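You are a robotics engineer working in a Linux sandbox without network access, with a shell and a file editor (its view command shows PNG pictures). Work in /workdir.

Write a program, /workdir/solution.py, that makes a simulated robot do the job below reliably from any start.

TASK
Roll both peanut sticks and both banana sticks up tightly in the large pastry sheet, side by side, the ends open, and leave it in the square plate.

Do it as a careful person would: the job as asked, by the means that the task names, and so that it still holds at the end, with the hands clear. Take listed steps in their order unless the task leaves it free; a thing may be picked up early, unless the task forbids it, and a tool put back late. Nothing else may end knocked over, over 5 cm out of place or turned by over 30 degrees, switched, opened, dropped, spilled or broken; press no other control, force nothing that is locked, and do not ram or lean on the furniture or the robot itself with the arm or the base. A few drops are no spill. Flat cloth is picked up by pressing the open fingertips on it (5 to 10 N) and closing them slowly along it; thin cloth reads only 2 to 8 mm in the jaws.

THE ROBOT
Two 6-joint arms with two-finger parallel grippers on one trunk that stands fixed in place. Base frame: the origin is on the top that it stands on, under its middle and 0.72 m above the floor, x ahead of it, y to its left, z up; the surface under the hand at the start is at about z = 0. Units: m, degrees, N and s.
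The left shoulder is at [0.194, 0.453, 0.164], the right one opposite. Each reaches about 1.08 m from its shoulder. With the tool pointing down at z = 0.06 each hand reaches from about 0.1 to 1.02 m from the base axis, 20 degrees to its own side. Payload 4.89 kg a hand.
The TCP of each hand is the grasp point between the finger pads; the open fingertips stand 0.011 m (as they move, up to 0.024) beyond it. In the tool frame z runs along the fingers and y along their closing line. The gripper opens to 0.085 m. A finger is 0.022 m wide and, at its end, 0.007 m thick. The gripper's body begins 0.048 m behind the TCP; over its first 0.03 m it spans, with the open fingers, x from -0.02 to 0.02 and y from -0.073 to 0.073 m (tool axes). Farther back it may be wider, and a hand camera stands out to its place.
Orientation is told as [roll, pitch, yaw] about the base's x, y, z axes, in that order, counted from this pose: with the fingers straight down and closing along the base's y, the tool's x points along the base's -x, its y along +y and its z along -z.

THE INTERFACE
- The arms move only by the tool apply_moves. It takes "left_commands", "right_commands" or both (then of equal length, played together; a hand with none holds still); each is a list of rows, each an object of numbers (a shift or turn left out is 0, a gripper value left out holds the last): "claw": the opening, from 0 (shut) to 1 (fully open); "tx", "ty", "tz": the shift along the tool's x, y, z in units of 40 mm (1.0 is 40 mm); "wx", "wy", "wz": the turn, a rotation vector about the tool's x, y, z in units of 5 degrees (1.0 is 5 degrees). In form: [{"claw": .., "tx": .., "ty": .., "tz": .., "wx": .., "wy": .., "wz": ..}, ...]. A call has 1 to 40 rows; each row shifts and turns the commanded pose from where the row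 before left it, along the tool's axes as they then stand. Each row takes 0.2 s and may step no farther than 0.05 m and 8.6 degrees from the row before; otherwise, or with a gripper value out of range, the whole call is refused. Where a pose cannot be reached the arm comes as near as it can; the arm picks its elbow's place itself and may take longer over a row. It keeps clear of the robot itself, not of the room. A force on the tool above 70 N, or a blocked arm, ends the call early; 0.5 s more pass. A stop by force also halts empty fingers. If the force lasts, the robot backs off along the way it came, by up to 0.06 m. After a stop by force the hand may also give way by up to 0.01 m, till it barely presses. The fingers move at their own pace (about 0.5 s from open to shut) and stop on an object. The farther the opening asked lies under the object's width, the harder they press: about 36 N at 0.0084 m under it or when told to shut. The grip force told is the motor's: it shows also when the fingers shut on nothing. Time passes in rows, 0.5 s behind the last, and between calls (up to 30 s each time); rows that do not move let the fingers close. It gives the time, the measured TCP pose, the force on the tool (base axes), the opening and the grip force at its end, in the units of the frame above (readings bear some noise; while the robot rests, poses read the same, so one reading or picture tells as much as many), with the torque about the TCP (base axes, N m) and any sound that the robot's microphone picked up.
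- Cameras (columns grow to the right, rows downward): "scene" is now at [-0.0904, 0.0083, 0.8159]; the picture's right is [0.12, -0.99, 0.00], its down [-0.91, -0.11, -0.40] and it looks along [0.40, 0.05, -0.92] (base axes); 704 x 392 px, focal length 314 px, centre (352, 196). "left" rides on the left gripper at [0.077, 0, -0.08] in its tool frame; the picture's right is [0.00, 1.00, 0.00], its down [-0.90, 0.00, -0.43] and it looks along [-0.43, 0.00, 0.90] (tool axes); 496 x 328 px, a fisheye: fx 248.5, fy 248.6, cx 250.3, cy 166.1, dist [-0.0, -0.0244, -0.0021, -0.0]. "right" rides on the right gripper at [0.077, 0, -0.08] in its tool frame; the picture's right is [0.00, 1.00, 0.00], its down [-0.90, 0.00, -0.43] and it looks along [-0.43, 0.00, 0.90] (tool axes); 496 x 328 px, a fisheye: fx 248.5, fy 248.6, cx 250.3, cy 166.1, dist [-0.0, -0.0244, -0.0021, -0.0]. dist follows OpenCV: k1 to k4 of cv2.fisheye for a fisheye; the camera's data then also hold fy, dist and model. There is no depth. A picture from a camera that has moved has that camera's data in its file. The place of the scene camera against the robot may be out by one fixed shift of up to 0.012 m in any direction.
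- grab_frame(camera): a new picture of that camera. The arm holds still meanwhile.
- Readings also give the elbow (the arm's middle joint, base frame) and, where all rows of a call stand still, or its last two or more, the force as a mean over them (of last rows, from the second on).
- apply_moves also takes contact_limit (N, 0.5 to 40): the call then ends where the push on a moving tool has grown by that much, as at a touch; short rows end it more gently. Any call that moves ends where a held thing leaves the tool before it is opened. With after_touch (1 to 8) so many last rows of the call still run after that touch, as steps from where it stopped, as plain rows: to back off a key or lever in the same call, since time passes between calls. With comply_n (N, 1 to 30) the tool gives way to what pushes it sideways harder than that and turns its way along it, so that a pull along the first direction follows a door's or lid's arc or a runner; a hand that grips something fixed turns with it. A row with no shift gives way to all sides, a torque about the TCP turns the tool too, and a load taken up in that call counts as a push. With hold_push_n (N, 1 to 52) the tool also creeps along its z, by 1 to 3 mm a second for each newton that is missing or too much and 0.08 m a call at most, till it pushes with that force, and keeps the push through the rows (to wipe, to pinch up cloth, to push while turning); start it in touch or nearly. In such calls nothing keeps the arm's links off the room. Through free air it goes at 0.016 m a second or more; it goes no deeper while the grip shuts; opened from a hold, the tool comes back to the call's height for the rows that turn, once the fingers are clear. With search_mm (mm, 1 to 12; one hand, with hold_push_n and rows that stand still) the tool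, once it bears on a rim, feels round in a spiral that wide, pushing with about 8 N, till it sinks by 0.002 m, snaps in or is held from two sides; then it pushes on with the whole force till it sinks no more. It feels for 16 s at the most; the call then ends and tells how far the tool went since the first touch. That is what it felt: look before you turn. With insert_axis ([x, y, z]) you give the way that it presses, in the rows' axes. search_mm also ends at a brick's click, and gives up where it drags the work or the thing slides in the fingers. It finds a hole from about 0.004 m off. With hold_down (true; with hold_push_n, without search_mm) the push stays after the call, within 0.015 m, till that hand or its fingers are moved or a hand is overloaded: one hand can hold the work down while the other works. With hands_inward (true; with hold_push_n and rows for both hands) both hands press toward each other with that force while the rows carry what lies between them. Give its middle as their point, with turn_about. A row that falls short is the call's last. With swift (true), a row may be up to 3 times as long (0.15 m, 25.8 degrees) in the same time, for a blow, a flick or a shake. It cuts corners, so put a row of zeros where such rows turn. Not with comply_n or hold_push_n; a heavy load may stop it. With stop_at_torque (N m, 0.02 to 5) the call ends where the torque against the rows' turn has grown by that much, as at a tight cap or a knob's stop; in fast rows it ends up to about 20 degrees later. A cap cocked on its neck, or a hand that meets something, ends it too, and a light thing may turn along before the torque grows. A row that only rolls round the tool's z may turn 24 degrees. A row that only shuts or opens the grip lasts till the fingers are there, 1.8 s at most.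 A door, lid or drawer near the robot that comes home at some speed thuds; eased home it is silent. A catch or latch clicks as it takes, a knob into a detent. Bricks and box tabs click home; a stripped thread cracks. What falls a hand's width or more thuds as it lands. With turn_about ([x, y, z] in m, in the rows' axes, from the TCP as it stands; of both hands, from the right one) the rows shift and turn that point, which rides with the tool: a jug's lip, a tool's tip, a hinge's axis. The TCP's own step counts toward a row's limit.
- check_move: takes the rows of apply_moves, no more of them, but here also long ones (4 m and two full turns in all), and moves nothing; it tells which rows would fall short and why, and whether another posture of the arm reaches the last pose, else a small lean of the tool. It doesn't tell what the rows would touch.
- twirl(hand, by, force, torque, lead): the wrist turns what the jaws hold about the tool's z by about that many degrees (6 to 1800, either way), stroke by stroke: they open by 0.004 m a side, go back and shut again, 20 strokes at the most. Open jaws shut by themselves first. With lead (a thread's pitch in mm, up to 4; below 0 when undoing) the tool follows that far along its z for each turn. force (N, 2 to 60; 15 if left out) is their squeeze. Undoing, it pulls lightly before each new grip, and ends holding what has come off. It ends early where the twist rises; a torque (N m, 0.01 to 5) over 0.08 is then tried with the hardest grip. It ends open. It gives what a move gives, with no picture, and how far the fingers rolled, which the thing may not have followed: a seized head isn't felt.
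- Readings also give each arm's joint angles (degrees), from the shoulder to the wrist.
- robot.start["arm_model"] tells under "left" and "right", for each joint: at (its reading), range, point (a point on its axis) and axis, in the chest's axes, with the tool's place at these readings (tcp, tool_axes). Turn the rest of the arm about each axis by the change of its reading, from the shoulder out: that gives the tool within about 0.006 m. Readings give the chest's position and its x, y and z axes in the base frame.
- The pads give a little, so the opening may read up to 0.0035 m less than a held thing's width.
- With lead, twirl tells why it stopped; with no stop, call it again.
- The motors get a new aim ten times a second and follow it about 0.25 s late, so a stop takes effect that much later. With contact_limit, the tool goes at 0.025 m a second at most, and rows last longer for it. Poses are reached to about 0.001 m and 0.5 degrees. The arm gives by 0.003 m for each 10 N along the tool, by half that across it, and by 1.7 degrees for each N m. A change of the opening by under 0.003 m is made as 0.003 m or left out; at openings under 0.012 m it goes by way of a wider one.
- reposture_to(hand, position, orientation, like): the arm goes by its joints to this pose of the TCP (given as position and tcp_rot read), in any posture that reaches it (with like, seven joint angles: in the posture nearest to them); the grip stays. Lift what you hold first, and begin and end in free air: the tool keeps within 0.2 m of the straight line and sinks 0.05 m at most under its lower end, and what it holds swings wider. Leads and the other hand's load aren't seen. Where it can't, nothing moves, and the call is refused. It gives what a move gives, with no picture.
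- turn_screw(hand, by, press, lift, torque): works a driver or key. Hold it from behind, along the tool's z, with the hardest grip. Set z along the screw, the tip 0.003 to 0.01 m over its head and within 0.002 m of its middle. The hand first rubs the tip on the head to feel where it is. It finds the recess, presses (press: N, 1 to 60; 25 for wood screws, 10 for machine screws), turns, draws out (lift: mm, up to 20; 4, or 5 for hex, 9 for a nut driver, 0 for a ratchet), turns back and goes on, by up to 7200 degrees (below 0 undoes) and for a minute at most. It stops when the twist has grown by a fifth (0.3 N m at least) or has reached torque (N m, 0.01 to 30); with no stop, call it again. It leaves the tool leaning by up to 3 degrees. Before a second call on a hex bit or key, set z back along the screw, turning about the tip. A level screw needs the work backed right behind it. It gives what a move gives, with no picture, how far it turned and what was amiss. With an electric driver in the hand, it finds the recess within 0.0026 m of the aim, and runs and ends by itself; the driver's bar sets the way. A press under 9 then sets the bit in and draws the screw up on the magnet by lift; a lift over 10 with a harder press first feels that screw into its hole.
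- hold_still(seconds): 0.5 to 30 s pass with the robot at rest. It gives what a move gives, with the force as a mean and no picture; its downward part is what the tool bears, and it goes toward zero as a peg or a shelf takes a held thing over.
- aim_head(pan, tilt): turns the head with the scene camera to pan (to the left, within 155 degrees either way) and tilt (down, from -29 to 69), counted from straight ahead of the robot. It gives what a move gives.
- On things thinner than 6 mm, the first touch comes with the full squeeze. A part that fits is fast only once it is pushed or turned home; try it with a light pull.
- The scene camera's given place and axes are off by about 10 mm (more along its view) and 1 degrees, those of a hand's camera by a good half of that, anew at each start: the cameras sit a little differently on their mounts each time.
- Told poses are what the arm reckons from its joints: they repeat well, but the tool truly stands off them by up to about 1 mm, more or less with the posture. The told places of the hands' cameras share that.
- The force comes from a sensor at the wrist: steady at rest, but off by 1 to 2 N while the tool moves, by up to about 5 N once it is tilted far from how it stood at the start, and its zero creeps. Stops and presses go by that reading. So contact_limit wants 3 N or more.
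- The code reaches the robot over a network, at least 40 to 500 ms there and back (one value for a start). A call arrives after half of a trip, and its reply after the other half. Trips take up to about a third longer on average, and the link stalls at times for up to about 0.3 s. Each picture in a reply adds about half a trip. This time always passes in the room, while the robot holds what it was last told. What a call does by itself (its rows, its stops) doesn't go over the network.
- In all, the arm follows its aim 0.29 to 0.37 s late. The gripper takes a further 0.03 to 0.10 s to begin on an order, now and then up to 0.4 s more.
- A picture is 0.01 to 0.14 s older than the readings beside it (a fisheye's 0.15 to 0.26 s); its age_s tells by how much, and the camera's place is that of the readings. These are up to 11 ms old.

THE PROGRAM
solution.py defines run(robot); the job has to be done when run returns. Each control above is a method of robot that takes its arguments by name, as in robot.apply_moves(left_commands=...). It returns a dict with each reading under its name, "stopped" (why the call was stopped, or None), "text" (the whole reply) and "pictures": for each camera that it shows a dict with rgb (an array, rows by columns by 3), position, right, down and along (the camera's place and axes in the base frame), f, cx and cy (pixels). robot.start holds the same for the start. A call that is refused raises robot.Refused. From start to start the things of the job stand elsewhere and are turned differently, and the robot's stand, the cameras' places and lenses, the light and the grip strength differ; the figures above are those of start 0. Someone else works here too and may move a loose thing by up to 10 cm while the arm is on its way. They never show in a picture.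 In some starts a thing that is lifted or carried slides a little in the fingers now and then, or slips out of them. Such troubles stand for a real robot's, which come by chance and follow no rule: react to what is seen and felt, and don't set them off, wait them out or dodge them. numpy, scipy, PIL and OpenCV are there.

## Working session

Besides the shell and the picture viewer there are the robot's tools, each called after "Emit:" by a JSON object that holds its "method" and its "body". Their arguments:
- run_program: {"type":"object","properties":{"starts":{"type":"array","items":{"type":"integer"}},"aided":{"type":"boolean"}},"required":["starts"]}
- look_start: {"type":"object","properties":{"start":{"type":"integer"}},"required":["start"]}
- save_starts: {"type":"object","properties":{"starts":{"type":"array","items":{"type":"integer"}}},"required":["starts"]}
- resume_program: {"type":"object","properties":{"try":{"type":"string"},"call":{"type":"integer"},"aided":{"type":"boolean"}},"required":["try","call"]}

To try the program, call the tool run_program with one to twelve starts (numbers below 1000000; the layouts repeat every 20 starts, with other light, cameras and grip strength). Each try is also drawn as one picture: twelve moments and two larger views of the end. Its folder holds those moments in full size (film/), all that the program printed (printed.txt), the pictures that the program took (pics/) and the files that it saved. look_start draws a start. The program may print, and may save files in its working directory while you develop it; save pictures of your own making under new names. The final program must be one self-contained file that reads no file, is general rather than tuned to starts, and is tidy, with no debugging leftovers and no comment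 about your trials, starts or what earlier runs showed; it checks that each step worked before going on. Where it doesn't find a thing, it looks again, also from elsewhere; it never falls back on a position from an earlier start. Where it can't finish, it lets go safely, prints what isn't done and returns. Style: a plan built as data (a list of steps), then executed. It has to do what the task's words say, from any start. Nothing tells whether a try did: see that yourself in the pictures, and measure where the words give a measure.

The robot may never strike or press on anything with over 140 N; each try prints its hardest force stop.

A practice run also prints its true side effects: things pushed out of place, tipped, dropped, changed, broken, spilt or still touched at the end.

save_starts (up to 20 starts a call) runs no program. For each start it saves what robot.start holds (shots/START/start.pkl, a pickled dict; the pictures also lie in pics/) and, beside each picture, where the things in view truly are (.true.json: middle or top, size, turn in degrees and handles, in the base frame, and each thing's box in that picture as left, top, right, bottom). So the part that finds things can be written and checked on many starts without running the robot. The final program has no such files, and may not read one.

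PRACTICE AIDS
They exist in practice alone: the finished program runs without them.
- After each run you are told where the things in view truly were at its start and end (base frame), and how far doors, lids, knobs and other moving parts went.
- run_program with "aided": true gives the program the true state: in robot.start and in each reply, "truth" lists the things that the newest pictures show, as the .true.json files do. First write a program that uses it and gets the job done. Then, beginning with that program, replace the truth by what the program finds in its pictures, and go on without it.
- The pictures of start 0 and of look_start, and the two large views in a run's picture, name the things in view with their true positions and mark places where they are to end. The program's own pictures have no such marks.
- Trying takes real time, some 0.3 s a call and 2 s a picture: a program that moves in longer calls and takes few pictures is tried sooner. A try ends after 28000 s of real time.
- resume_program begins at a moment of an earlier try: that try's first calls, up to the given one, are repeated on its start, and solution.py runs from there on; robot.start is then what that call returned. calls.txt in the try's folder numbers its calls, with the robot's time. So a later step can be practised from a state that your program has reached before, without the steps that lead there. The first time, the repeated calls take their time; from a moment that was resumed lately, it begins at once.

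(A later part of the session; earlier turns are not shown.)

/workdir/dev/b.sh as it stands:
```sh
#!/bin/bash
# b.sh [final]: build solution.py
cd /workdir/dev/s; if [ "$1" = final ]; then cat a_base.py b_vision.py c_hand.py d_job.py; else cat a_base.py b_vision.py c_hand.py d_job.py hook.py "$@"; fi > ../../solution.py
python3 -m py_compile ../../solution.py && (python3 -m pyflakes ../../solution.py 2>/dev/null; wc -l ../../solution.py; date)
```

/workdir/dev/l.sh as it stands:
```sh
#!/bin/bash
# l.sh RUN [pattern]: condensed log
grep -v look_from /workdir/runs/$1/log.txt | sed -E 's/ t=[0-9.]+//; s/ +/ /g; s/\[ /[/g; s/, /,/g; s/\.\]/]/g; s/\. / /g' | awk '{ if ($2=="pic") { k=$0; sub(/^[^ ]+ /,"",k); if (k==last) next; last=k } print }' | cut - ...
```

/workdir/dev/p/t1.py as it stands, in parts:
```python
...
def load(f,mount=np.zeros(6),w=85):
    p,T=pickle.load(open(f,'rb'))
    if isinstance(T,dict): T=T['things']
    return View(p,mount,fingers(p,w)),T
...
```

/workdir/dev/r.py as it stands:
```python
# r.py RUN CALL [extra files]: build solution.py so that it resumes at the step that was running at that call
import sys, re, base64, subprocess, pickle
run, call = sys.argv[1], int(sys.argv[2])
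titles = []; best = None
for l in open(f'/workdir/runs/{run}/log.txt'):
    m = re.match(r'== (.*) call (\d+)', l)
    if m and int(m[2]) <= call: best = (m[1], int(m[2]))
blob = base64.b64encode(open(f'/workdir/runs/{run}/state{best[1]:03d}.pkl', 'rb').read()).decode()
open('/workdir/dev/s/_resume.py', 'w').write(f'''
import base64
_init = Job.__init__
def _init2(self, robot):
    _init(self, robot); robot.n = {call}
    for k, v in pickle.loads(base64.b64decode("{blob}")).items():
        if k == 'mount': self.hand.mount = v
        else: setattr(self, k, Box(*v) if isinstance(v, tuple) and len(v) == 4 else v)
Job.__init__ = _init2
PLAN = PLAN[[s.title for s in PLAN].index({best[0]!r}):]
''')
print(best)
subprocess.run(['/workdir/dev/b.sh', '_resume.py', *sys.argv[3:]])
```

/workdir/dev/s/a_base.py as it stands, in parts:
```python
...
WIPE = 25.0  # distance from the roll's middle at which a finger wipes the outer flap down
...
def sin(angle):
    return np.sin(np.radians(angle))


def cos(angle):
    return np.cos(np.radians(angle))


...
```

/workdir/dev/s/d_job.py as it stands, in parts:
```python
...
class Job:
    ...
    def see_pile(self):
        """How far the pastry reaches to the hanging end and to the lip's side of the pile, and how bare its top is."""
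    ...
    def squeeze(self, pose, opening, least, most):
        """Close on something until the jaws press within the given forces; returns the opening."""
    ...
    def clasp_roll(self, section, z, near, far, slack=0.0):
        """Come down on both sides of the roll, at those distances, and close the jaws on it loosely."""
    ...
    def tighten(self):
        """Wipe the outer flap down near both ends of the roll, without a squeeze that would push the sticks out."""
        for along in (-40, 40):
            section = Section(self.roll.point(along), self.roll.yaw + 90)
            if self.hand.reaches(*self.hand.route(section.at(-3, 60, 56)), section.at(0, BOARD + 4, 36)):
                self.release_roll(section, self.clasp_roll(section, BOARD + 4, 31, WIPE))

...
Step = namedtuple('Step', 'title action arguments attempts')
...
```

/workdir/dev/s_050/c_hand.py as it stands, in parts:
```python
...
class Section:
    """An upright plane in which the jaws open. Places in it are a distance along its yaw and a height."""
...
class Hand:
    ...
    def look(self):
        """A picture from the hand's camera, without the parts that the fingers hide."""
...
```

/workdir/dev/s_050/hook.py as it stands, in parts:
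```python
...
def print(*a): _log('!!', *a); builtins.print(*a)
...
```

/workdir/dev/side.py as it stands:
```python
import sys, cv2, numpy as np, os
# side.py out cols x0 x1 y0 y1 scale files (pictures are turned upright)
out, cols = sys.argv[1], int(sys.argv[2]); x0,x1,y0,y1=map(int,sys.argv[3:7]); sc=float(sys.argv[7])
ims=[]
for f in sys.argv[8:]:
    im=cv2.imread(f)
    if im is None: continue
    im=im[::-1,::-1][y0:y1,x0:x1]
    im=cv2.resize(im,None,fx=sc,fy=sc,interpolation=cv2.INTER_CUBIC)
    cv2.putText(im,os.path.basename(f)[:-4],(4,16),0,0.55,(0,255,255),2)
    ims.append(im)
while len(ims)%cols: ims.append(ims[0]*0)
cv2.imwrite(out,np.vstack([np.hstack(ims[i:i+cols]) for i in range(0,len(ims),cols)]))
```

View /tmp/a.png

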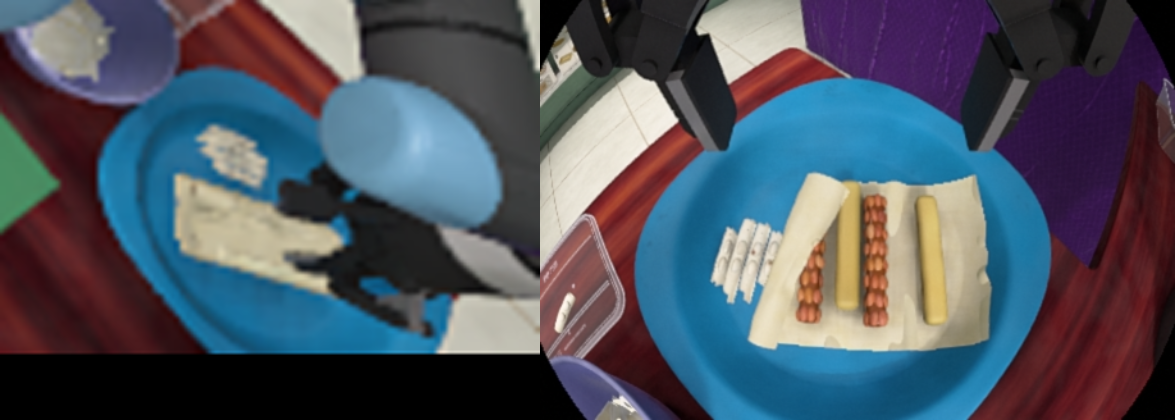

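```bash
cd /workdir; for d in runs/05[023]_*; do echo -n "${d#runs/} "; sed -n '/press the sticks/,$p' $d/log.txt | grep -E 'clasp_roll l[45] |squeeze|go l13' | grep -vE 'w=5[0-9]' | sed -E 's/^\[[0-9]+\] (...).* w=([0-9.]+) g=([0-9.]+).*/\1 \2\/\3/' | tr '\n' ' '; echo; done
```

```text
050_start402 squ 32.9/0.8 squ 35.5/0.1 squ 32.4/3.9 cla 36.4/0.0 cla 35.2/0.4 cla 38.4/0.0 squ 34.8/5.8 go  34.8/6.8 
050_start408 squ 32.6/1.6 cla 38.1/0.0 cla 38.5/0.5 cla 35.5/0.1 squ 34.8/5.0 go  34.8/5.4 
050_start416 squ 32.4/1.7 cla 38.0/0.0 cla 38.0/0.0 cla 38.4/0.2 squ 34.8/4.7 go  34.8/4.8 
050_start417 squ 32.9/1.7 cla 38.5/0.0 cla 38.5/0.2 cla 38.5/0.1 squ 34.7/5.4 go  34.7/5.1 
050_start422 squ 32.3/1.3 cla 36.7/0.3 cla 36.0/0.1 cla 38.4/0.0 squ 34.7/5.3 go  34.7/5.3 
050_start435 squ 33.2/4.0 cla 70.4/0.0 cla 38.5/0.1 cla 37.6/0.0 cla 37.6/0.2 squ 35.2/6.7 go  34.8/6.0 
052_start15 squ 32.4/3.1 cla 37.7/0.3 cla 36.5/0.1 cla 37.9/0.1 squ 34.8/7.1 go  34.8/6.9 
052_start306 squ 32.8/1.2 cla 37.2/0.1 cla 36.4/0.1 cla 38.4/0.1 squ 34.8/4.0 go  34.8/4.6 
052_start312 squ 32.8/1.9 cla 37.7/0.2 cla 38.4/0.0 cla 37.7/0.0 squ 34.9/5.4 go  34.9/4.9 
052_start402 squ 32.9/1.3 cla 38.4/0.2 cla 34.8/1.9 cla 36.7/0.0 squ 34.8/6.2 go  34.8/6.1 
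052_start416 squ 32.4/2.3 cla 36.4/0.5 cla 38.0/0.0 cla 38.4/0.1 squ 34.8/4.3 go  34.8/4.1 
052_start417 squ 32.9/1.2 cla 38.5/0.0 cla 38.5/0.2 cla 38.5/0.0 squ 34.7/5.4 go  34.7/5.1 
052_start419 squ 32.6/0.9 squ 36.4/0.0 squ 32.3/2.6 cla 38.4/0.1 cla 38.1/0.1 cla 38.4/0.0 squ 34.7/3.8 go  34.7/3.4 
052_start435 squ 32.3/2.8 cla 38.1/0.1 cla 38.5/0.0 cla 38.1/0.0 squ 34.8/7.5 go  34.8/6.7 
053_start500 squ 32.9/2.1 cla 35.3/0.8 cla 38.4/0.1 cla 38.4/0.1 squ 34.7/5.1 go  34.7/4.8 
053_start501 squ 32.4/1.7 cla 38.0/0.1 cla 38.4/0.0 cla 38.4/0.0 squ 34.8/4.5 go  34.8/4.6 
053_start503 squ 32.8/2.3 
053_start504 squ 32.8/1.0 cla 37.2/0.0 cla 38.4/0.1 cla 38.4/0.0 squ 34.9/3.8 go  34.9/2.8 
053_start505 squ 32.8/0.9 squ 36.4/0.0 squ 32.3/2.7 cla 38.4/0.2 cla 38.4/0.1 cla 37.7/0.1 squ 34.9/3.9 go  34.9/3.6 
053_start507 squ 32.9/0.4 squ 35.7/0.0 squ 32.5/5.6 cla 38.4/0.0 cla 38.1/0.0 cla 38.4/0.0 squ 34.7/7.8 go  34.7/7.9 
053_start508 squ 32.8/0.9 squ 35.5/0.1 squ 32.5/3.8 cla 36.7/0.0 cla 38.1/0.1 cla 38.4/0.1 squ 34.8/6.2 go  34.8/6.1 
053_start509 squ 32.8/1.4 cla 36.0/0.0 cla 38.4/0.0 cla 38.0/0.2 squ 34.8/6.0 go  34.8/6.1 
053_start510 squ 32.9/0.0 squ 35.5/0.1 squ 32.4/4.2 cla 37.2/1.0 cla 38.4/0.2 cla 38.4/0.1 squ 34.8/6.1 go  34.8/6.6 
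053_start511 squ 32.8/2.7 cla 37.1/0.0 cla 36.4/1.3 cla 38.5/0.4 squ 32.8/1.7 squ 37.4/0.6 squ 31.0/0.2 squ 36.7/0.1 squ 29.9/0.6 squ 35.3/0.2 squ 33.1/16.9 squ 37.4/1.0 squ 34.9/14.6 squ 38.9/0.2 squ 34.9/4.6 go  33.8/2.4 
053_start513 squ 32.5/2.4 cla 38.1/0.0 cla 38.5/0.0 cla 38.5/0.0 squ 34.7/3.5 go  34.7/3.7 
053_start514 squ 32.9/1.9 cla 35.7/0.5 cla 35.3/1.8 cla 38.1/0.4 squ 34.7/4.9 go  33.6/0.0 
```

```bash
cd /workdir; A=runs/053_start503; B=runs/053_start511; C=runs/053_start500; ls $A/*.png $B/*.png | xargs -n1 basename | tr '\n' ' ' | sed 's/.png//g'; dev/l.sh 053_start503 150 | sed -n '/crimp a lip/,/turn the sheet/p;/wind the outer/,$p' | grep -v pic
```

```text
film v006_survey v009_survey v012_survey v015_survey v018_survey v021_find_filling v024_lay_sheet v030_lay_sheet v036_lay_sheet v043_crimp_lip v046_lay_sheet v052_lay_sheet v058_lay_sheet v061_lay_pair v071_lay_pair v074_lay_pair v084_lay_pair v092_wind_inner_flap v099_wind_inner_flap v103_wind_inner_flap v110_wind_inner_flap v114_wind_inner_flap v121_wind_inner_flap v125_wind_inner_flap v134_wind_inner_flap v137_wind_outer_flap v147_wind_outer_flap v151_wind_outer_flap v161_wind_outer_flap v164_close_roll film v006_survey v009_survey v012_survey v015_survey v018_survey v021_find_filling v024_lay_sheet v030_lay_sheet v037_crimp_lip v040_lay_sheet v046_lay_sheet v049_lay_pair v059_lay_pair v062_lay_pair v072_lay_pair v080_wind_inner_flap v087_wind_inner_flap v090_wind_outer_flap v102_wind_outer_flap v105_close_roll v118_choose_landing v121_serve v137_serve v142_serve v146_inspect v150_endview == crimp a lip into the hanging end call 36
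[37] scoop l7 p=[254.2 -115.5 33.6] r=[20.1,-0.1,1.0] F=[-0.1,-0.3,-0.3] w=22.4 g=0.1 
[38] scoop l14 p=[253.6 -114.5 36.4] r=[34.8,0.4,0.5] F=[0.1,-0.2,-0.3] w=0.0 g=30.0 
[39] crimp_lip l11 p=[253.3 -97.3 33.7] r=[-0.2,0.3,0.4] F=[-0.1,-1.1,3.4] w=0.0 g=29.6 
[40] crimp_lip l7 p=[253.5 -97 84.3] r=[-0.2,0.3,0.4] F=[-1.1,-0.3,-0.5] w=26.0 g=0.1 
 seen the spread sheet [B(250.0,0.8,8 y0.7 202.4x198.9) B(252.8,-9.5,8 y270.5 194.0x122.6) True]
== turn the sheet round call 43
== wind the outer flap round them call 134
 seen the sheet's end 102.40
[138] scoop l6 p=[253.5 -113 34.4] r=[19.9,-0.1,1.9] F=[-0.1,-0.2,0.0] w=22.0 g=0.0 
[139] scoop l14 p=[253.2 -111.9 35.6] r=[35.0,0.0,1.9] F=[-0.7,-0.4,-0.5] w=1.2 g=37.1 
[140] check<wind left hand would fall short: row 12,13 (row 12: the arm would meet the robot's body; short by 0.006 m and 5.0 degrees; another pos
[141] check<wind left hand would fall short: row 12 (row 12: the arm would meet the robot's body; short by 0.008 m and 6.0 degrees; no clear postur
[143] wind l15 p=[249.7 36.5 64 ] r=[-44.9,-0.1,1.7] F=[-2.0,-0.3,1.8] w=0.8 g=37.0 
[144] wind l10 p=[250.3 30.1 100.1] r=[-0.2,-0.1,1.8] F=[0.1,-0.6,-0.4] w=14.4 g=0.0 
 seen the pastry [90.49 21.37 0.21]
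!! Could not wind the outer flap round them: the outer flap does not lie round the roll.
[148] let_go l4 p=[262.5 -7.8 149.1] r=[0.2,0.4,1.8] F=[-0.8,-0.2,-0.5] w=85.2 g=0.1 
 seen the sheet's end 101.12
[152] scoop l6 p=[254.7 -111.1 33.8] r=[20.0,-0.4,1.8] F=[-0.6,-0.4,0.0] w=21.6 g=0.0 
[153] scoop l14 p=[254 -109.9 36.1] r=[34.9,0.2,1.7] F=[-0.1,0.2,-0.2] w=1.2 g=36.9 
[154] check<wind left hand would fall short: row 12,13 (row 12: the arm would meet the robot's body; short by 0.005 m and 4.0 degrees; another pos
[155] check<wind left hand would fall short: row 12 (row 12: the arm would meet the robot's body; short by 0.007 m and 5.0 degrees; no clear postur
[157] wind l15 p=[250 34.6 64.1] r=[-45.0,0.0,1.6] F=[-1.6,-0.6,1.8] w=1.2 g=36.8 
[158] wind l10 p=[249.5 28.5 99.1] r=[0.2,0.0,1.8] F=[0.0,0.0,-0.6] w=14.0 g=0.1 
 seen the pastry [30.45 26.08 0.01]
== close the roll on both sides call 161
 seen the pastry [30.45 26.11 0.01]
== tighten the roll call 164
[166] clasp_roll l4 p=[211.1 -11.5 67.9] r=[-0.3,0.2,1.8] F=[-0.2,-0.7,-0.1] w=56.0 g=0.0 
[167] descend l8 p=[211.3 -11.2 41.5] r=[-0.1,0.2,1.8] F=[-0.5,0.2,1.9] w=56.4 g=0.8 stopped in row 8 (left hand): the force on the tool changed by as
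!! Could not tighten the roll: something is in the way of the fingers.
[168] let_go l4 p=[211.3 -11.3 41.4] r=[-0.1,0.2,1.8] F=[0.0,0.8,2.5] w=56.4 g=1.3 stopped in row 2 (left hand): the force on the tool changed by as m
[169] let_go l7 p=[211.1 -11.5 109.5] r=[-0.1,0.2,1.8] F=[-0.7,-0.3,-0.3] w=64.4 g=0.1 
[171] clasp_roll l2 p=[211.1 -11.3 67.8] r=[-0.2,-0.1,1.8] F=[-0.2,-0.9,0.6] w=56.4 g=0.1 
[172] descend l8 p=[211.2 -12.3 40.9] r=[-0.1,-0.1,1.8] F=[-1.0,-0.5,-0.2] w=56.4 g=0.0 stopped in row 8 (left hand): the force on the tool changed by
!! Could not tighten the roll: something is in the way of the fingers.
[173] let_go l7 p=[210.7 -11.7 110 ] r=[-0.2,-0.1,1.8] F=[-0.4,-0.2,-0.6] w=64.4 g=0.0 
!! Not done: tighten the roll; find room in the plate; put the roll in the plate; leave the roll tightly closed.
```

```bash
cd /workdir; cat > dev/s/x1.py <<'EOF'

def _probe(job):
    hand = job.hand
    job.see_pile()
    mv = hand.move
    def move(*way, **k):
        r = mv(*way, **k)
        if hand.aim.opening < 40 or sys._getframe(1).f_code.co_name == 'release_roll': hand.look()
        return r
    hand.move = move
    job.tighten()
    section = Section(job.roll.centre, job.roll.yaw + 90)
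    z = job.clasp_roll(section, job.roll.centre[2] + 4, 28, WIPE, 12)
    job.squeeze(partial(section.at, 0, z), 34.8 - 5 / job.stiffness, 3.2, 11)
PLAN = [Step('probe', _probe, (), 1)]
EOF
python3 dev/r.py 053_start511 105 x1.py
```

```text
1236 ../../solution.py
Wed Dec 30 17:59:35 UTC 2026
('tighten the roll', 105)
```

Emit:
{"method": "resume_program", "body": {"try": "053_start511", "call": 105, "aided": true}}

```text
start 511: the program ran to its end; ended at 184 s after 23 calls; force stops 0; side effects: big wrapper is still touched; picture: runs/054_start511/film.png
truly, at the start (base frame, m): plate top [0.48, -0.151, 0.004], turned 90.0 degrees; large pastry sheet middle [0.243, 0.052, 0.008], its own corners [[0.146, 0.118, 0.008], [0.142, -0.007, 0.008], [0.34, -0.014, 0.008], [0.344, 0.111, 0.008]], 100% lying open; peanut stick middle [0.243, 0.344, 0.012], turned 0.0 degrees; peanut stick middle [0.243, 0.303, 0.012], turned 0.0 degrees; banana stick middle [0.243, 0.262, 0.012], turned 0.0 degrees; banana stick middle [0.243, 0.221, 0.012], turned 0.0 degrees; wide bowl middle [0.462, 0.073, 0.041], turned 90.0 degrees; pastry wrapper middle [0.462, 0.064, 0.01], its own corners [[0.491, 0.054, 0.012], [0.475, 0.09, 0.008], [0.436, 0.077, 0.006], [0.453, 0.034, 0.01]], 100% lying open; pastry wrapper middle [0.469, 0.066, 0.01], its own corners [[0.505, 0.062, 0.014], [0.477, 0.097, 0.006], [0.435, 0.071, 0.006], [0.457, 0.034, 0.01]], 100% lying open; pastry wrapper middle [0.483, 0.06, 0.011], its own corners [[0.51, 0.041, 0.022], [0.496, 0.085, 0.009], [0.455, 0.077, 0.008], [0.466, 0.039, 0.01]], 100% lying open; pastry wrapper middle [0.498, 0.088, 0.01], its own corners [[0.517, 0.068, 0.02], [0.508, 0.111, 0.027], [0.481, 0.107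, 0.004], [0.481, 0.062, 0.004]], 93% lying open; pastry wrapper middle [0.462, 0.068, 0.009], its own corners [[0.487, 0.051, 0.011], [0.484, 0.094, 0.006], [0.439, 0.082, 0.006], [0.437, 0.043, 0.006]], 100% lying open; pastry wrapper middle [0.48, 0.066, 0.009], its own corners [[0.514, 0.048, 0.023], [0.493, 0.091, 0.008], [0.448, 0.084, 0.006], [0.462, 0.042, 0.008]], 100% lying open; pastry wrapper middle [0.484, 0.073, 0.008], its own corners [[0.517, 0.057, 0.022], [0.499, 0.096, 0.011], [0.452, 0.088, 0.006], [0.464, 0.049, 0.008]], 100% lying open; pastry wrapper middle [0.481, 0.077, 0.007], its own corners [[0.516, 0.066, 0.02], [0.495, 0.106, 0.012], [0.445, 0.085, 0.005], [0.463, 0.05, 0.008]], 100% lying open; pastry wrapper middle [0.466, 0.053, 0.009], its own corners [[0.494, 0.036, 0.015], [0.487, 0.075, 0.008], [0.439, 0.069, 0.005], [0.443, 0.031, 0.01]], 100% lying open
truly, at the end (base frame, m): plate top [0.48, -0.151, 0.004], turned 90.0 degrees; large pastry sheet middle [0.243, 0.049, 0.036], its own corners [[0.303, 0.03, 0.041], [0.182, 0.035, 0.04], [0.182, 0.072, 0.044], [0.305, 0.066, 0.041]], 22% lying open; peanut stick middle [0.241, 0.055, 0.019], turned -1.0 degrees; rolling board middle [0.243, 0.052, 0.004], turned -92.0 degrees; wide bowl middle [0.462, 0.073, 0.041], turned 90.0 degrees; filling tray middle [0.243, 0.282, 0.006], turned -90.0 degrees; pastry wrapper middle [0.481, 0.077, 0.007], its own corners [[0.516, 0.066, 0.02], [0.495, 0.106, 0.012], [0.445, 0.085, 0.005], [0.463, 0.05, 0.008]], 100% lying open; pastry wrapper middle [0.498, 0.088, 0.01], its own corners [[0.517, 0.068, 0.02], [0.508, 0.111, 0.027], [0.481, 0.107, 0.004], [0.481, 0.062, 0.004]], 93% lying open; ribbed bowl middle [0.47, 0.229, 0.041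], turned 90.0 degrees; square plate middle [0.48, -0.151, 0.018], turned 90.0 degrees; peanut roll middle [0.514, -0.115, 0.009], turned 123.0 degrees; peanut roll middle [0.521, -0.104, 0.009], turned 123.0 degrees; peanut roll middle [0.53, -0.097, 0.009], turned 123.0 degrees; peanut roll middle [0.538, -0.091, 0.011], turned 126.0 degrees; peanut roll middle [0.619, 0.081, 0.009], turned 106.0 degrees; container lid middle [0.636, 0.087, 0.003], turned 88.0 degrees
The roll lies in the plate.
```

```bash
cd /workdir; dev/b.sh; dev/l.sh 054_start511 230
```

```text
1211 ../../solution.py
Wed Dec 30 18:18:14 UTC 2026
== probe call 105
[108] pic [[302,25,37],[181,30,38],[182,77,33],[306,73,33]] p[242 55 17]y-1 p[240 38 17]y-1 b[243 55 34]y-1/45 b[242 38 33]y-1
 seen the pastry [21.45 27.44 0.00]
[110] move l4 p=[203.1 44.3 67.7] r=[0.1,0.3,-1.4] F=[0.2,-0.1,0.0] w=56.2 g=0.1 
[111] move l8 p=[203.7 44.2 31.6] r=[0.0,0.3,-1.4] F=[-0.5,0.2,0.0] w=56.2 g=0.1 
[112] move l5 p=[203.7 46.9 34.5] r=[0.0,0.3,-1.4] F=[-0.4,0.1,-0.1] w=37.1 g=0.0 
[113] pic [[302,26,37],[182,30,38],[182,66,27],[306,73,30]] p[242 55 17]y-1 p[240 38 17]y-1 b[243 55 34]y-1/45 b[242 37 33]y-1
[114] move l6 p=[203.4 49.6 78.5] r=[0.0,0.2,-1.4] F=[-0.5,0.1,-0.5] w=60.5 g=0.1 
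[115] pic [[302,26,37],[181,30,37],[182,72,28],[306,73,31]] p[242 55 17]y-1 p[240 38 17]y-1 b[243 55 34]y-1/45 b[242 37 33]y-1
[117] move l4 p=[283.4 42.8 68 ] r=[0.0,0.3,-1.4] F=[-0.6,0.6,0.2] w=56.5 g=0.2 
[118] move l8 p=[283.6 42.5 31.3] r=[0.0,0.3,-1.4] F=[-0.4,0.2,-0.1] w=56.5 g=0.1 
[119] move l5 p=[283 45.9 34.1] r=[0.0,0.2,-1.4] F=[-0.3,-0.4,0.1] w=36.4 g=1.4 
[120] pic [[301,28,39],[181,32,39],[182,74,26],[305,63,28]] p[241 55 17]y-1 p[241 38 17]y-1 b[243 55 34]y-1/46 b[242 38 33]y-1
[121] move l6 p=[283.8 47.8 78.8] r=[0.1,-0.3,-1.4] F=[-0.2,0.3,-0.8] w=60.1 g=0.1 
[122] pic [[301,26,38],[181,32,39],[182,74,28],[305,67,26]] p[241 55 17]y-1 p[241 38 17]y-1 b[243 55 34]y-1/45 b[242 37 33]y-1
[123] move l3 p=[243.7 45.3 68.7] r=[0.2,-0.3,-1.4] F=[-0.3,-0.1,0.3] w=53.3 g=0.1 
[124] move l8 p=[244 45 32.7] r=[0.2,-0.2,-1.4] F=[-0.1,0.5,0.2] w=53.3 g=0.0 
[125] move l4 p=[244 46.2 35 ] r=[0.2,-0.3,-1.4] F=[-0.2,0.4,-0.2] w=38.2 g=0.1 
[126] pic [[302,26,38],[181,31,38],[181,71,27],[305,67,26]] p[241 55 17]y-1 p[241 39 17]y-1 b[243 55 34]y-1/45 b[242 38 33]y-1
[127] move l3 p=[244 46.3 35.3] r=[0.2,-0.2,-1.4] F=[-0.3,0.4,0.2] w=34.9 g=4.7 
[128] pic [[303,30,42],[182,35,40],[182,73,44],[305,66,41]] p[241 55 19]y-1 p[240 39 19]y-1 b[242 54 45]y-1/84 b[242 39 36]y-1/95
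!! The roll lies in the plate.
```

```bash
cd /workdir; for d in runs/05[023]_* runs/049*; do echo -n "${d#runs/} "; sed -n '/lay the banana/,/wind the inner/p' $d/log.txt | grep -E 'squeeze|shift_sticks l[0-9]+ .*w=3[0-9]|seen a banana stick .*,25 |pic.*b\[' | sed -E 's/^\[[0-9]+\] (s..).* w=([0-9.]+) g=([0-9.]+).*/\1 \2\/\3/; s/.*seen a banana stick .B\(([-0-9.]+),([-0-9.]+),25 y\S+ \S+x(\S+)\) B\(([-0-9.]+),([-0-9.]+),25 y\S+ \S+x(\S+)\).*/seen y=\2,\5 w=\3,\6/; s/.*pic.* b\[.*\](y\S+) b\[.*\](y\S+).*/T(\1 \2)/' | tr '\n' ' '; echo; done
```

```text
050_start402 T(y3 y3) shi 34.0/0.0 squ 31.2/3.7 shi 31.2/3.1 shi 37.9/0.1 T(y0 y0) seen y=-15.3,1.9 w=17.1,17.4 squ 32.9/0.8 squ 35.5/0.1 squ 32.4/3.9 
050_start408 T(y0 y0) shi 34.0/0.1 squ 31.1/4.0 shi 31.1/4.0 shi 38.1/0.1 T(y-4 y-4) seen y=55.2,71.5 w=16.2,16.2 squ 32.6/1.6 
050_start416 T(y0 y0) shi 34.0/0.1 squ 31.2/3.3 shi 31.2/3.1 shi 38.0/0.1 T(y-7 y-7) seen y=9.1,-6.8 w=16.1,16.0 squ 32.4/1.7 
050_start417 T(y0 y0) shi 33.6/0.0 squ 31.1/3.2 shi 31.1/3.3 shi 38.1/0.1 T(y-4 y-4) seen y=11.3,-6.0 w=17.4,17.9 squ 32.9/1.7 
050_start422 T(y3 y3) shi 34.0/0.1 squ 31.6/2.9 shi 31.3/2.4 shi 38.4/0.0 T(y0 y0) T(y0 y0) T(y0 y0) seen y=4.8,-11.5 w=16.1,15.7 squ 32.3/1.3 
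050_start435 T(y0 y0) shi 34.3/0.0 squ 31.7/3.1 shi 31.7/4.0 shi 38.5/0.0 T(y-15 y-15) seen y=-23.5,-7.1 w=16.8,16.8 squ 33.2/4.0 
052_start15 T(y0 y0) shi 33.6/0.0 squ 31.2/5.0 shi 31.2/4.5 shi 37.7/0.1 T(y-17 y-17) seen y=-26.7,-11.1 w=16.3,16.2 squ 32.4/3.1 
052_start306 T(y0 y0) shi 34.0/0.1 squ 31.2/3.6 shi 31.2/3.8 shi 38.0/0.0 T(y-8 y-8) seen y=7.2,-12.3 w=19.7,21.0 squ 32.8/1.2 
052_start312 T(y0 y0) shi 34.4/0.0 squ 31.6/2.7 shi 31.6/3.0 shi 38.4/0.0 T(y3 y3) seen y=2.3,-13.7 w=15.8,15.9 squ 32.8/1.9 
052_start402 T(y3 y3) shi 34.0/0.1 squ 31.2/3.3 shi 31.2/3.5 shi 37.9/0.1 T(y0 y0) seen y=-0.5,-17.5 w=16.8,16.9 squ 32.9/1.3 
052_start416 T(y0 y0) shi 34.0/0.0 squ 31.2/3.5 shi 31.2/3.3 shi 38.0/0.0 T(y-6 y-6) seen y=11.6,-4.3 w=16.1,16.0 squ 32.4/2.3 
052_start417 T(y0 y0) shi 34.3/0.1 squ 31.5/2.1 shi 31.5/2.8 shi 38.5/0.1 T(y0 y0) seen y=-10.0,7.1 w=17.6,17.1 squ 32.9/1.2 
052_start419 T(y0 y0) shi 34.0/0.1 squ 31.3/3.1 shi 31.3/2.8 shi 38.1/0.0 T(y4 y4) seen y=-7.0,-23.2 w=16.2,16.2 squ 32.6/0.9 squ 36.4/0.0 squ 32.3/2.6 
052_start435 T(y0 y0) shi 34.3/0.0 squ 31.7/3.4 shi 31.7/3.4 shi 38.5/0.1 T(y-18 y-18) seen y=-27.2,-11.0 w=16.9,16.8 squ 32.3/2.8 
053_start500 shi 33.5/0.0 squ 31.3/4.7 shi 31.3/4.4 shi 38.1/0.1 seen y=62.6,46.1 w=16.5,16.5 squ 32.9/2.1 
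053_start501 shi 34.0/0.0 squ 30.8/3.8 shi 30.8/3.6 shi 37.6/0.2 seen y=51.7,34.7 w=16.8,16.8 squ 32.4/1.7 
053_start503 shi 34.5/0.0 squ 31.2/3.0 shi 31.2/3.1 shi 38.0/0.1 seen y=1.0,-18.9 w=18.9,21.6 squ 32.8/2.3 
053_start504 shi 34.0/0.1 squ 31.2/3.0 shi 31.2/3.1 shi 37.9/0.0 seen y=59.1,43.0 w=15.7,16.2 squ 32.8/1.0 
053_start505 shi 34.0/0.1 squ 31.2/3.0 shi 31.2/2.9 shi 37.9/0.1 seen y=32.0,16.1 w=15.8,15.9 squ 32.8/0.9 squ 36.4/0.0 squ 32.3/2.7 
053_start507 shi 34.4/0.0 squ 31.6/3.3 shi 31.6/2.5 shi 38.4/0.0 seen y=52.2,35.5 w=16.7,16.8 squ 32.9/0.4 squ 35.7/0.0 squ 32.5/5.6 
053_start508 shi 34.3/0.0 squ 31.6/2.5 shi 31.6/2.6 shi 38.4/0.1 seen y=69.1,50.6 w=18.6,19.5 squ 32.8/0.9 squ 35.5/0.1 squ 32.5/3.8 
053_start509 shi 34.0/0.1 squ 31.2/3.1 shi 31.2/3.1 shi 38.0/0.1 seen y=1.2,-15.2 w=16.5,16.3 squ 32.8/1.4 
053_start510 shi 34.1/0.0 squ 31.2/2.9 shi 31.2/2.8 shi 37.9/0.1 seen y=43.9,28.1 w=16.2,16.2 squ 32.9/0.0 squ 35.5/0.1 squ 32.4/4.2 
053_start511 shi 34.6/0.1 squ 31.7/3.2 shi 31.7/3.2 shi 38.5/0.0 seen y=39.0,55.8 w=16.7,16.7 squ 32.8/2.7 
053_start513 shi 34.3/0.0 squ 31.5/2.7 shi 31.5/2.5 shi 38.5/0.1 seen y=-43.0,-26.3 w=16.7,16.6 squ 32.5/2.4 
053_start514 shi 34.3/0.1 squ 31.5/3.7 shi 31.1/3.0 shi 38.1/0.0 seen y=-33.3,-50.0 w=16.4,16.6 squ 32.9/1.9 
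049_start15 T(y0 y0) shi 33.6/0.5 squ 31.2/4.7 shi 31.2/5.2 shi 37.9/0.2 T(y-16 y-16) seen y=-3.2,-18.9 w=16.3,16.4 squ 32.9/3.0 
049_start306 T(y0 y0) shi 34.0/0.0 squ 31.2/4.1 shi 31.2/4.2 shi 38.0/0.0 T(y-8 y-8) seen y=14.5,-5.0 w=19.8,21.1 squ 32.8/1.3 
049_start312 T(y0 y0) shi 34.0/0.1 squ 31.6/3.2 shi 31.6/2.9 shi 38.4/0.0 T(y-1 y-1) seen y=9.9,-6.1 w=15.9,16.0 squ 32.8/0.2 squ 35.6/0.0 squ 32.3/4.1 
049_start402 T(y3 y3) shi 34.3/0.1 squ 31.2/3.7 shi 31.2/4.2 shi 37.9/0.1 T(y-1 y-1) seen y=-9.4,7.7 w=17.1,17.5 squ 32.4/1.4 
049_start408 T(y0 y0) shi 34.0/0.0 squ 31.1/3.6 shi 31.1/3.5 shi 38.1/0.1 T(y-3 y-3) seen y=57.1,73.5 w=16.3,16.3 squ 32.9/1.6 
049_start416 T(y0 y0) shi 34.4/0.0 squ 31.2/2.8 shi 31.2/2.8 shi 38.0/0.1 T(y-5 y-5) seen y=25.0,9.2 w=16.2,16.1 squ 32.4/1.7 
049_start417 T(y0 y0) shi 34.3/0.0 squ 31.5/2.6 shi 31.5/2.3 shi 38.5/0.1 T(y-1 y-1) seen y=-0.8,16.1 w=17.1,16.9 squ 32.9/0.6 squ 35.7/0.1 squ 32.5/4.2 
049_start419 T(y0 y0) shi 33.7/0.1 squ 31.3/3.7 shi 31.3/3.3 shi 38.1/0.1 T(y4 y4) seen y=0.9,-15.4 w=16.2,16.3 squ 32.3/2.8 
```

```bash
cd /workdir; cat > dev/pile.py <<'EOF'
# pile.py RUN...: sticks across the pile (aim frame) after laying, after the clasp, and after each flap
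import sys, glob, pickle, numpy as np, re
for d in sys.argv[1:]:
    st = sorted(glob.glob(d + '/state*.pkl')); pile = None
    for s in st:
        p = pickle.load(open(s, 'rb'))['pile']
        if p is not None: pile = p; break
    if pile is None: continue
    c, y = pile[0], np.radians(pile[1]); v = np.array([-np.sin(y), np.cos(y), 0])
    fs = sorted(glob.glob(d + '/v*.pkl'))
    pick = [f for f in fs if 'lay_pair' in f][-1:] + [f for f in fs if 'inner' in f][:2] + [f for f in fs if 'close_roll' in f][:1]
    o = []
    for f in pick:
        T = pickle.load(open(f, 'rb'))[3]
        if not T: continue
        T = T.get('things') if isinstance(T, dict) else T
        S = sorted([t for t in T if t['name'].endswith('stick')], key=lambda t: (t['name'][0] == 'b', np.array(t['centre']) @ v))
        o.append(' '.join(f"{t['name'][0]}{(np.array(t['centre'])*1000 - c) @ v:.1f}" + (f"/{t['tilt']}" if t['tilt'] > 2 else '') for t in S))
    if o: print(d[5:], ' | '.join(o))
EOF
python3 dev/pile.py runs/04[2-9]_* runs/05[02]_* 2>&1 | cut -c1-170; python3 - <<'EOF'
import pickle,glob
T=pickle.load(open(sorted(glob.glob('/workdir/runs/050_start435/v080*.pkl'))[0],'rb'))[3]
T = T.get('things') if isinstance(T, dict) else T
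print([t for t in T if t['name'].endswith('stick')][2])
EOF
```

```text
042_start2 p-8.7 p7.3 b-7.6 b8.3 | p-7.7 p8.3 b-8.6 b8.3 | p-7.7 p8.3 b-8.6 b8.3
042_start3 p-8.3 p7.7 b-8.3 b8.6 | p-8.3 p7.7 b-8.3 b7.6 | p-8.3 p7.7 b-8.3 b7.6
043_start2 p-8.4 p8.5 b-7.5 b8.5 | p-8.4 p7.6 b-8.5 b7.5 | p-8.4 p7.6 b-8.5 b7.5
044_start111 p-8.0 p8.0 b-8.0 b8.0 | p-9.0 p8.1 b-9.0 b8.1 | p-9.0 p8.1 b-9.0 b8.1
044_start128 p-8.0 p8.0 b-9.0 b8.1 | p-8.0 p8.0 b-7.9 b8.1 | p-8.0 p8.0 b-7.9 b8.1
044_start200 p-9.3 p7.8 b-9.1 b7.0 | p-8.1 p8.0 b-8.1 b8.0 | p-8.1 p8.0 b-8.1 b8.0
044_start204 p-7.7 p8.3 b-8.7 b8.3 | p-8.7 p8.3 b-8.7 b8.3 | p-8.7 p8.3 b-8.7 b8.3
044_start207 p-8.4 p7.8 b-8.3 b7.8 | p-8.4 p8.8 b-8.3 b8.8 | p-8.4 p8.8 b-8.3 b8.8
044_start213 p-8.9 p8.1 b-7.9 b8.1 | p-7.9 p8.1 b-7.9 b8.1 | p-7.9 p9.1 b-7.9 b9.1
044_start214 p-8.1 p9.0 b-8.1 b8.9 | p-8.1 p8.0 b-8.1 b7.9 | p-8.1 p8.0 b-8.1 b7.9
044_start215 p-9.1 p8.3 b-8.4 b8.1 | p-8.4 p8.3 b-7.7 b8.1 | p-8.4 p8.3 b-8.7 b8.1
046_start15 p-9.0 p8.1 b-8.7 b8.1 | p-8.7 p8.1 b-8.7 b8.1 | p-8.7 p8.1 b-8.7 b8.1
046_start301 p-7.8 p9.2 b-7.9 b8.1 | p-7.8 p9.2 b-7.9 b9.1 | p-7.8 p9.2 b-7.9 b9.1
046_start305 p-7.4 p8.6 b-8.3 b7.7 | p-8.3 p7.7 b-8.3 b7.7 | p-8.3 p7.7 b-8.3 b7.7
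046_start306 p-7.9 p8.4 b-9.8 b6.2 | p-8.8 p8.4 b-9.0/45 b8.4 | p-8.8 p8.4 b-9.0/45 b9.4
046_start309 p-8.7 p8.3 b-8.7 b8.3 | p-8.7 p7.3 b-8.7 b8.3 | p-8.7 p7.3 b-8.7 b7.3
046_start310 p-8.8 p7.7 b-8.3 b7.9 | p-9.0 p7.7 b-8.8 b7.9 | p-9.0 p7.7 b-8.8 b7.9
046_start312 p-7.9 p8.1 b-8.9 b8.1 | p-8.9 p8.1 b-8.9 b8.1 | p-8.9 p8.1 b-8.9 b8.1
046_start4 p-8.3 p8.7 b-9.3 b7.7 | p-8.3 p8.7 b-8.3 b8.7 | p-8.3 p8.7 b-8.3 b8.7
049_start15 p-8.0 p8.8 b-8.9 b7.8 | p-8.2 p8.5 b-8.2 b8.5 | p-8.2 p7.6 b-8.2 b8.5
049_start306 p-8.8 p8.4 b-9.0 b8.3 | p-8.8 p7.4 b-8.8 b8.3 | p-8.8 p7.4 b-8.8 b7.3
049_start312 p-9.1 p7.9 b-9.1 b7.9 | p-8.1 p7.9 b-8.1 b8.0 | p-8.1 p7.9 b-9.1 b8.0
049_start402 p-7.8 p9.2 b-7.8 b8.2 | p-7.8 p8.2 b-7.8 b8.2 | p-7.8 p8.2 b-7.8 b8.2
049_start408 p-8.8 p7.2 b-8.8 b8.2 | p-7.8 p8.3 b-8.8 b8.3 | p-7.8 p8.3 b-8.7 b8.3
049_start416 p-7.8 p8.3 b-8.8 b8.3 | p-7.8 p9.3 b-7.8 b9.3 | p-7.8 p9.3 b-7.8 b9.3
049_start417 p-8.3 p8.7 b-8.3 b7.7 | p-7.3 p8.7 b-7.3 b8.7 | p-7.3 p8.7 b-7.3 b8.7
049_start419 p-7.7 p8.3 b-8.6 b8.3 | p-8.7 p8.3 b-8.6 b8.3 | p-8.7 p8.3 b-8.6 b8.3
050_start402 p-7.7 p9.3 b-7.7 b9.3 | p-7.7 p9.3 b-7.7 b9.3 | p-7.7 p9.3 b-7.7 b9.3 | p-7.7 p8.3 b-7.7 b8.3
050_start408 p-9.0 p8.0 b-9.0 b8.0 | p-9.0 p8.0 b-9.0 b8.0 | p-9.0 p8.0 b-9.0 b8.0 | p-9.0 p8.0 b-9.0 b8.0
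050_start416 p-7.7 p9.4 b-7.8 b8.2 | p-8.7 p8.4 b-8.9 b8.2 | p-8.7 p8.4 b-8.9 b8.2 | p-8.7 p7.4 b-8.9 b8.2
050_start417 p-8.1 p8.9 b-8.1 b7.9 | p-8.1 p7.9 b-8.1 b7.9 | p-8.1 p7.9 b-8.1 b7.9 | p-8.1 p7.9 b-9.1 b7.9
050_start422 p-8.4 p8.6 b-7.4 b8.6 | p-8.4 p7.6 b-8.5 b7.5 | p-8.4 p7.6 b-8.5 b8.5 | p-9.4 p7.6 b-8.5 b7.5
050_start435 p-7.7 p9.1 b-8.7 b7.8 | p-8.7 p8.4 b-9.6 b11.5/45 | p-8.7 p9.3 b-9.6 b12.5/45 | p-7.4/90 p9.7 b-7.4/90 b9.9/42
052_start15 p-8.0 p8.8 b-8.0 b7.8 | p-8.0 p7.8 b-8.0 b8.8 | p-8.0 p8.8 b-8.0 b8.8 | p-8.0 p7.8 b-8.0 b7.8
052_start306 p-8.9 p8.4 b-8.6 b7.5 | p-8.5 p7.4 b-9.5 b7.5 | p-9.5 p7.4 b-9.5 b7.5 | p-9.6 p6.4 b-10.5 b6.5
052_start312 p-8.7 p7.3 b-8.8 b7.3 | p-8.6 p8.4 b-8.7 b8.3 | p-8.6 p8.4 b-8.7 b8.3 | p-8.6 p7.4 b-8.7 b7.3
052_start402 p-8.5 p8.5 b-7.5 b8.5 | p-7.5 p8.5 b-7.5 b8.5 | p-7.5 p8.5 b-7.5 b8.5 | p-7.5 p8.5 b-8.5 b8.5
052_start416 p-7.8 p8.3 b-7.8 b8.3 | p-8.8 p8.3 b-8.8 b8.3 | p-8.8 p8.3 b-8.8 b8.3 | p-8.8 p7.3 b-8.8 b8.2
052_start417 p-8.0 p9.0 b-8.0 b9.0 | p-8.0 p8.0 b-8.0 b8.0 | p-8.0 p8.0 b-8.0 b8.0 | p-9.0 p8.0 b-9.0 b8.0
052_start419 p-8.9 p8.2 b-7.8 b8.2 | p-7.8 p8.2 b-7.7 b8.3 | p-7.8 p9.2 b-7.7 b8.3 | p-7.8 p8.2 b-7.7 b8.3
052_start435 p-7.8 p8.0 b-8.4 b8.3 | p-8.7 p8.0 b-8.4 b8.0 | p-8.7 p8.0 b-8.4 b8.0 | p-8.7 p8.0 b-8.4 b8.0
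{'name': 'banana stick', 'centre': [0.235, -0.005, 0.034], 'size': [0.095, 0.016, 0.016], 'yaw': -15.0, 'tilt': 45, 'foot_top_z': [0.022, 0.046]}
```

```bash
cd /workdir; A=runs/053_start503; C=runs/053_start500; ls $C/*inner*.png; dev/l.sh 053_start503 170 | sed -n '/lay the sheet across/,/crimp a lip/p' | grep seen; dev/l.sh 053_start500 170 | sed -n '/crimp a lip/,/turn the/p' | grep -E 'scoop|crimp_lip|seen'; python3 dev/side.py /tmp/a.png 4 100 400 60 328 1.25 $A/v036_lay_sheet.png $A/v043_crimp_lip.png $A/v092_wind_inner_flap.png $A/v134_wind_inner_flap.png $A/v147_wind_outer_flap.png $A/v164_close_roll.png $C/v089_wind_inner_flap.png $C/v100_wind_inner_flap.png
```

```text
runs/053_start500/v089_wind_inner_flap.png
runs/053_start500/v096_wind_inner_flap.png
runs/053_start500/v100_wind_inner_flap.png
runs/053_start500/v107_wind_inner_flap.png
 seen the spread sheet [B(249.8,0.9,8 y0.6 202.4x198.9) B(250.1,1.1,8 y1.0 208.1x122.4) False]
 seen the spread sheet [B(250.0,0.7,8 y0.7 202.4x198.9) B(252.2,-13.2,8 y90.6 199.9x121.9) False]
 seen the spread sheet [B(250.1,0.6,8 y0.7 202.4x198.9) B(252.4,-12.8,8 y90.6 199.1x122.1) False]
[31] scoop l7 p=[204.5 -51.7 34.6] r=[20.2,0.2,10.6] F=[0.0,-0.1,0.5] w=21.7 g=0.0 
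[32] scoop l14 p=[203.9 -52.7 36.3] r=[34.9,0.0,10.6] F=[0.3,-0.2,-0.1] w=1.2 g=39.6 
[33] crimp_lip l11 p=[200.3 -34.7 33.4] r=[0.1,0.1,10.4] F=[-6.3,7.8,27.9] w=0.9 g=39.8 
[34] crimp_lip l7 p=[200.6 -34.5 84.1] r=[-0.1,-0.2,10.4] F=[-0.1,-0.8,-0.6] w=26.4 g=0.0 
 seen the spread sheet [B(181.1,61.3,8 y6.9 203.2x199.8) B(184.1,53.8,8 y280.7 190.7x123.0) True]
```

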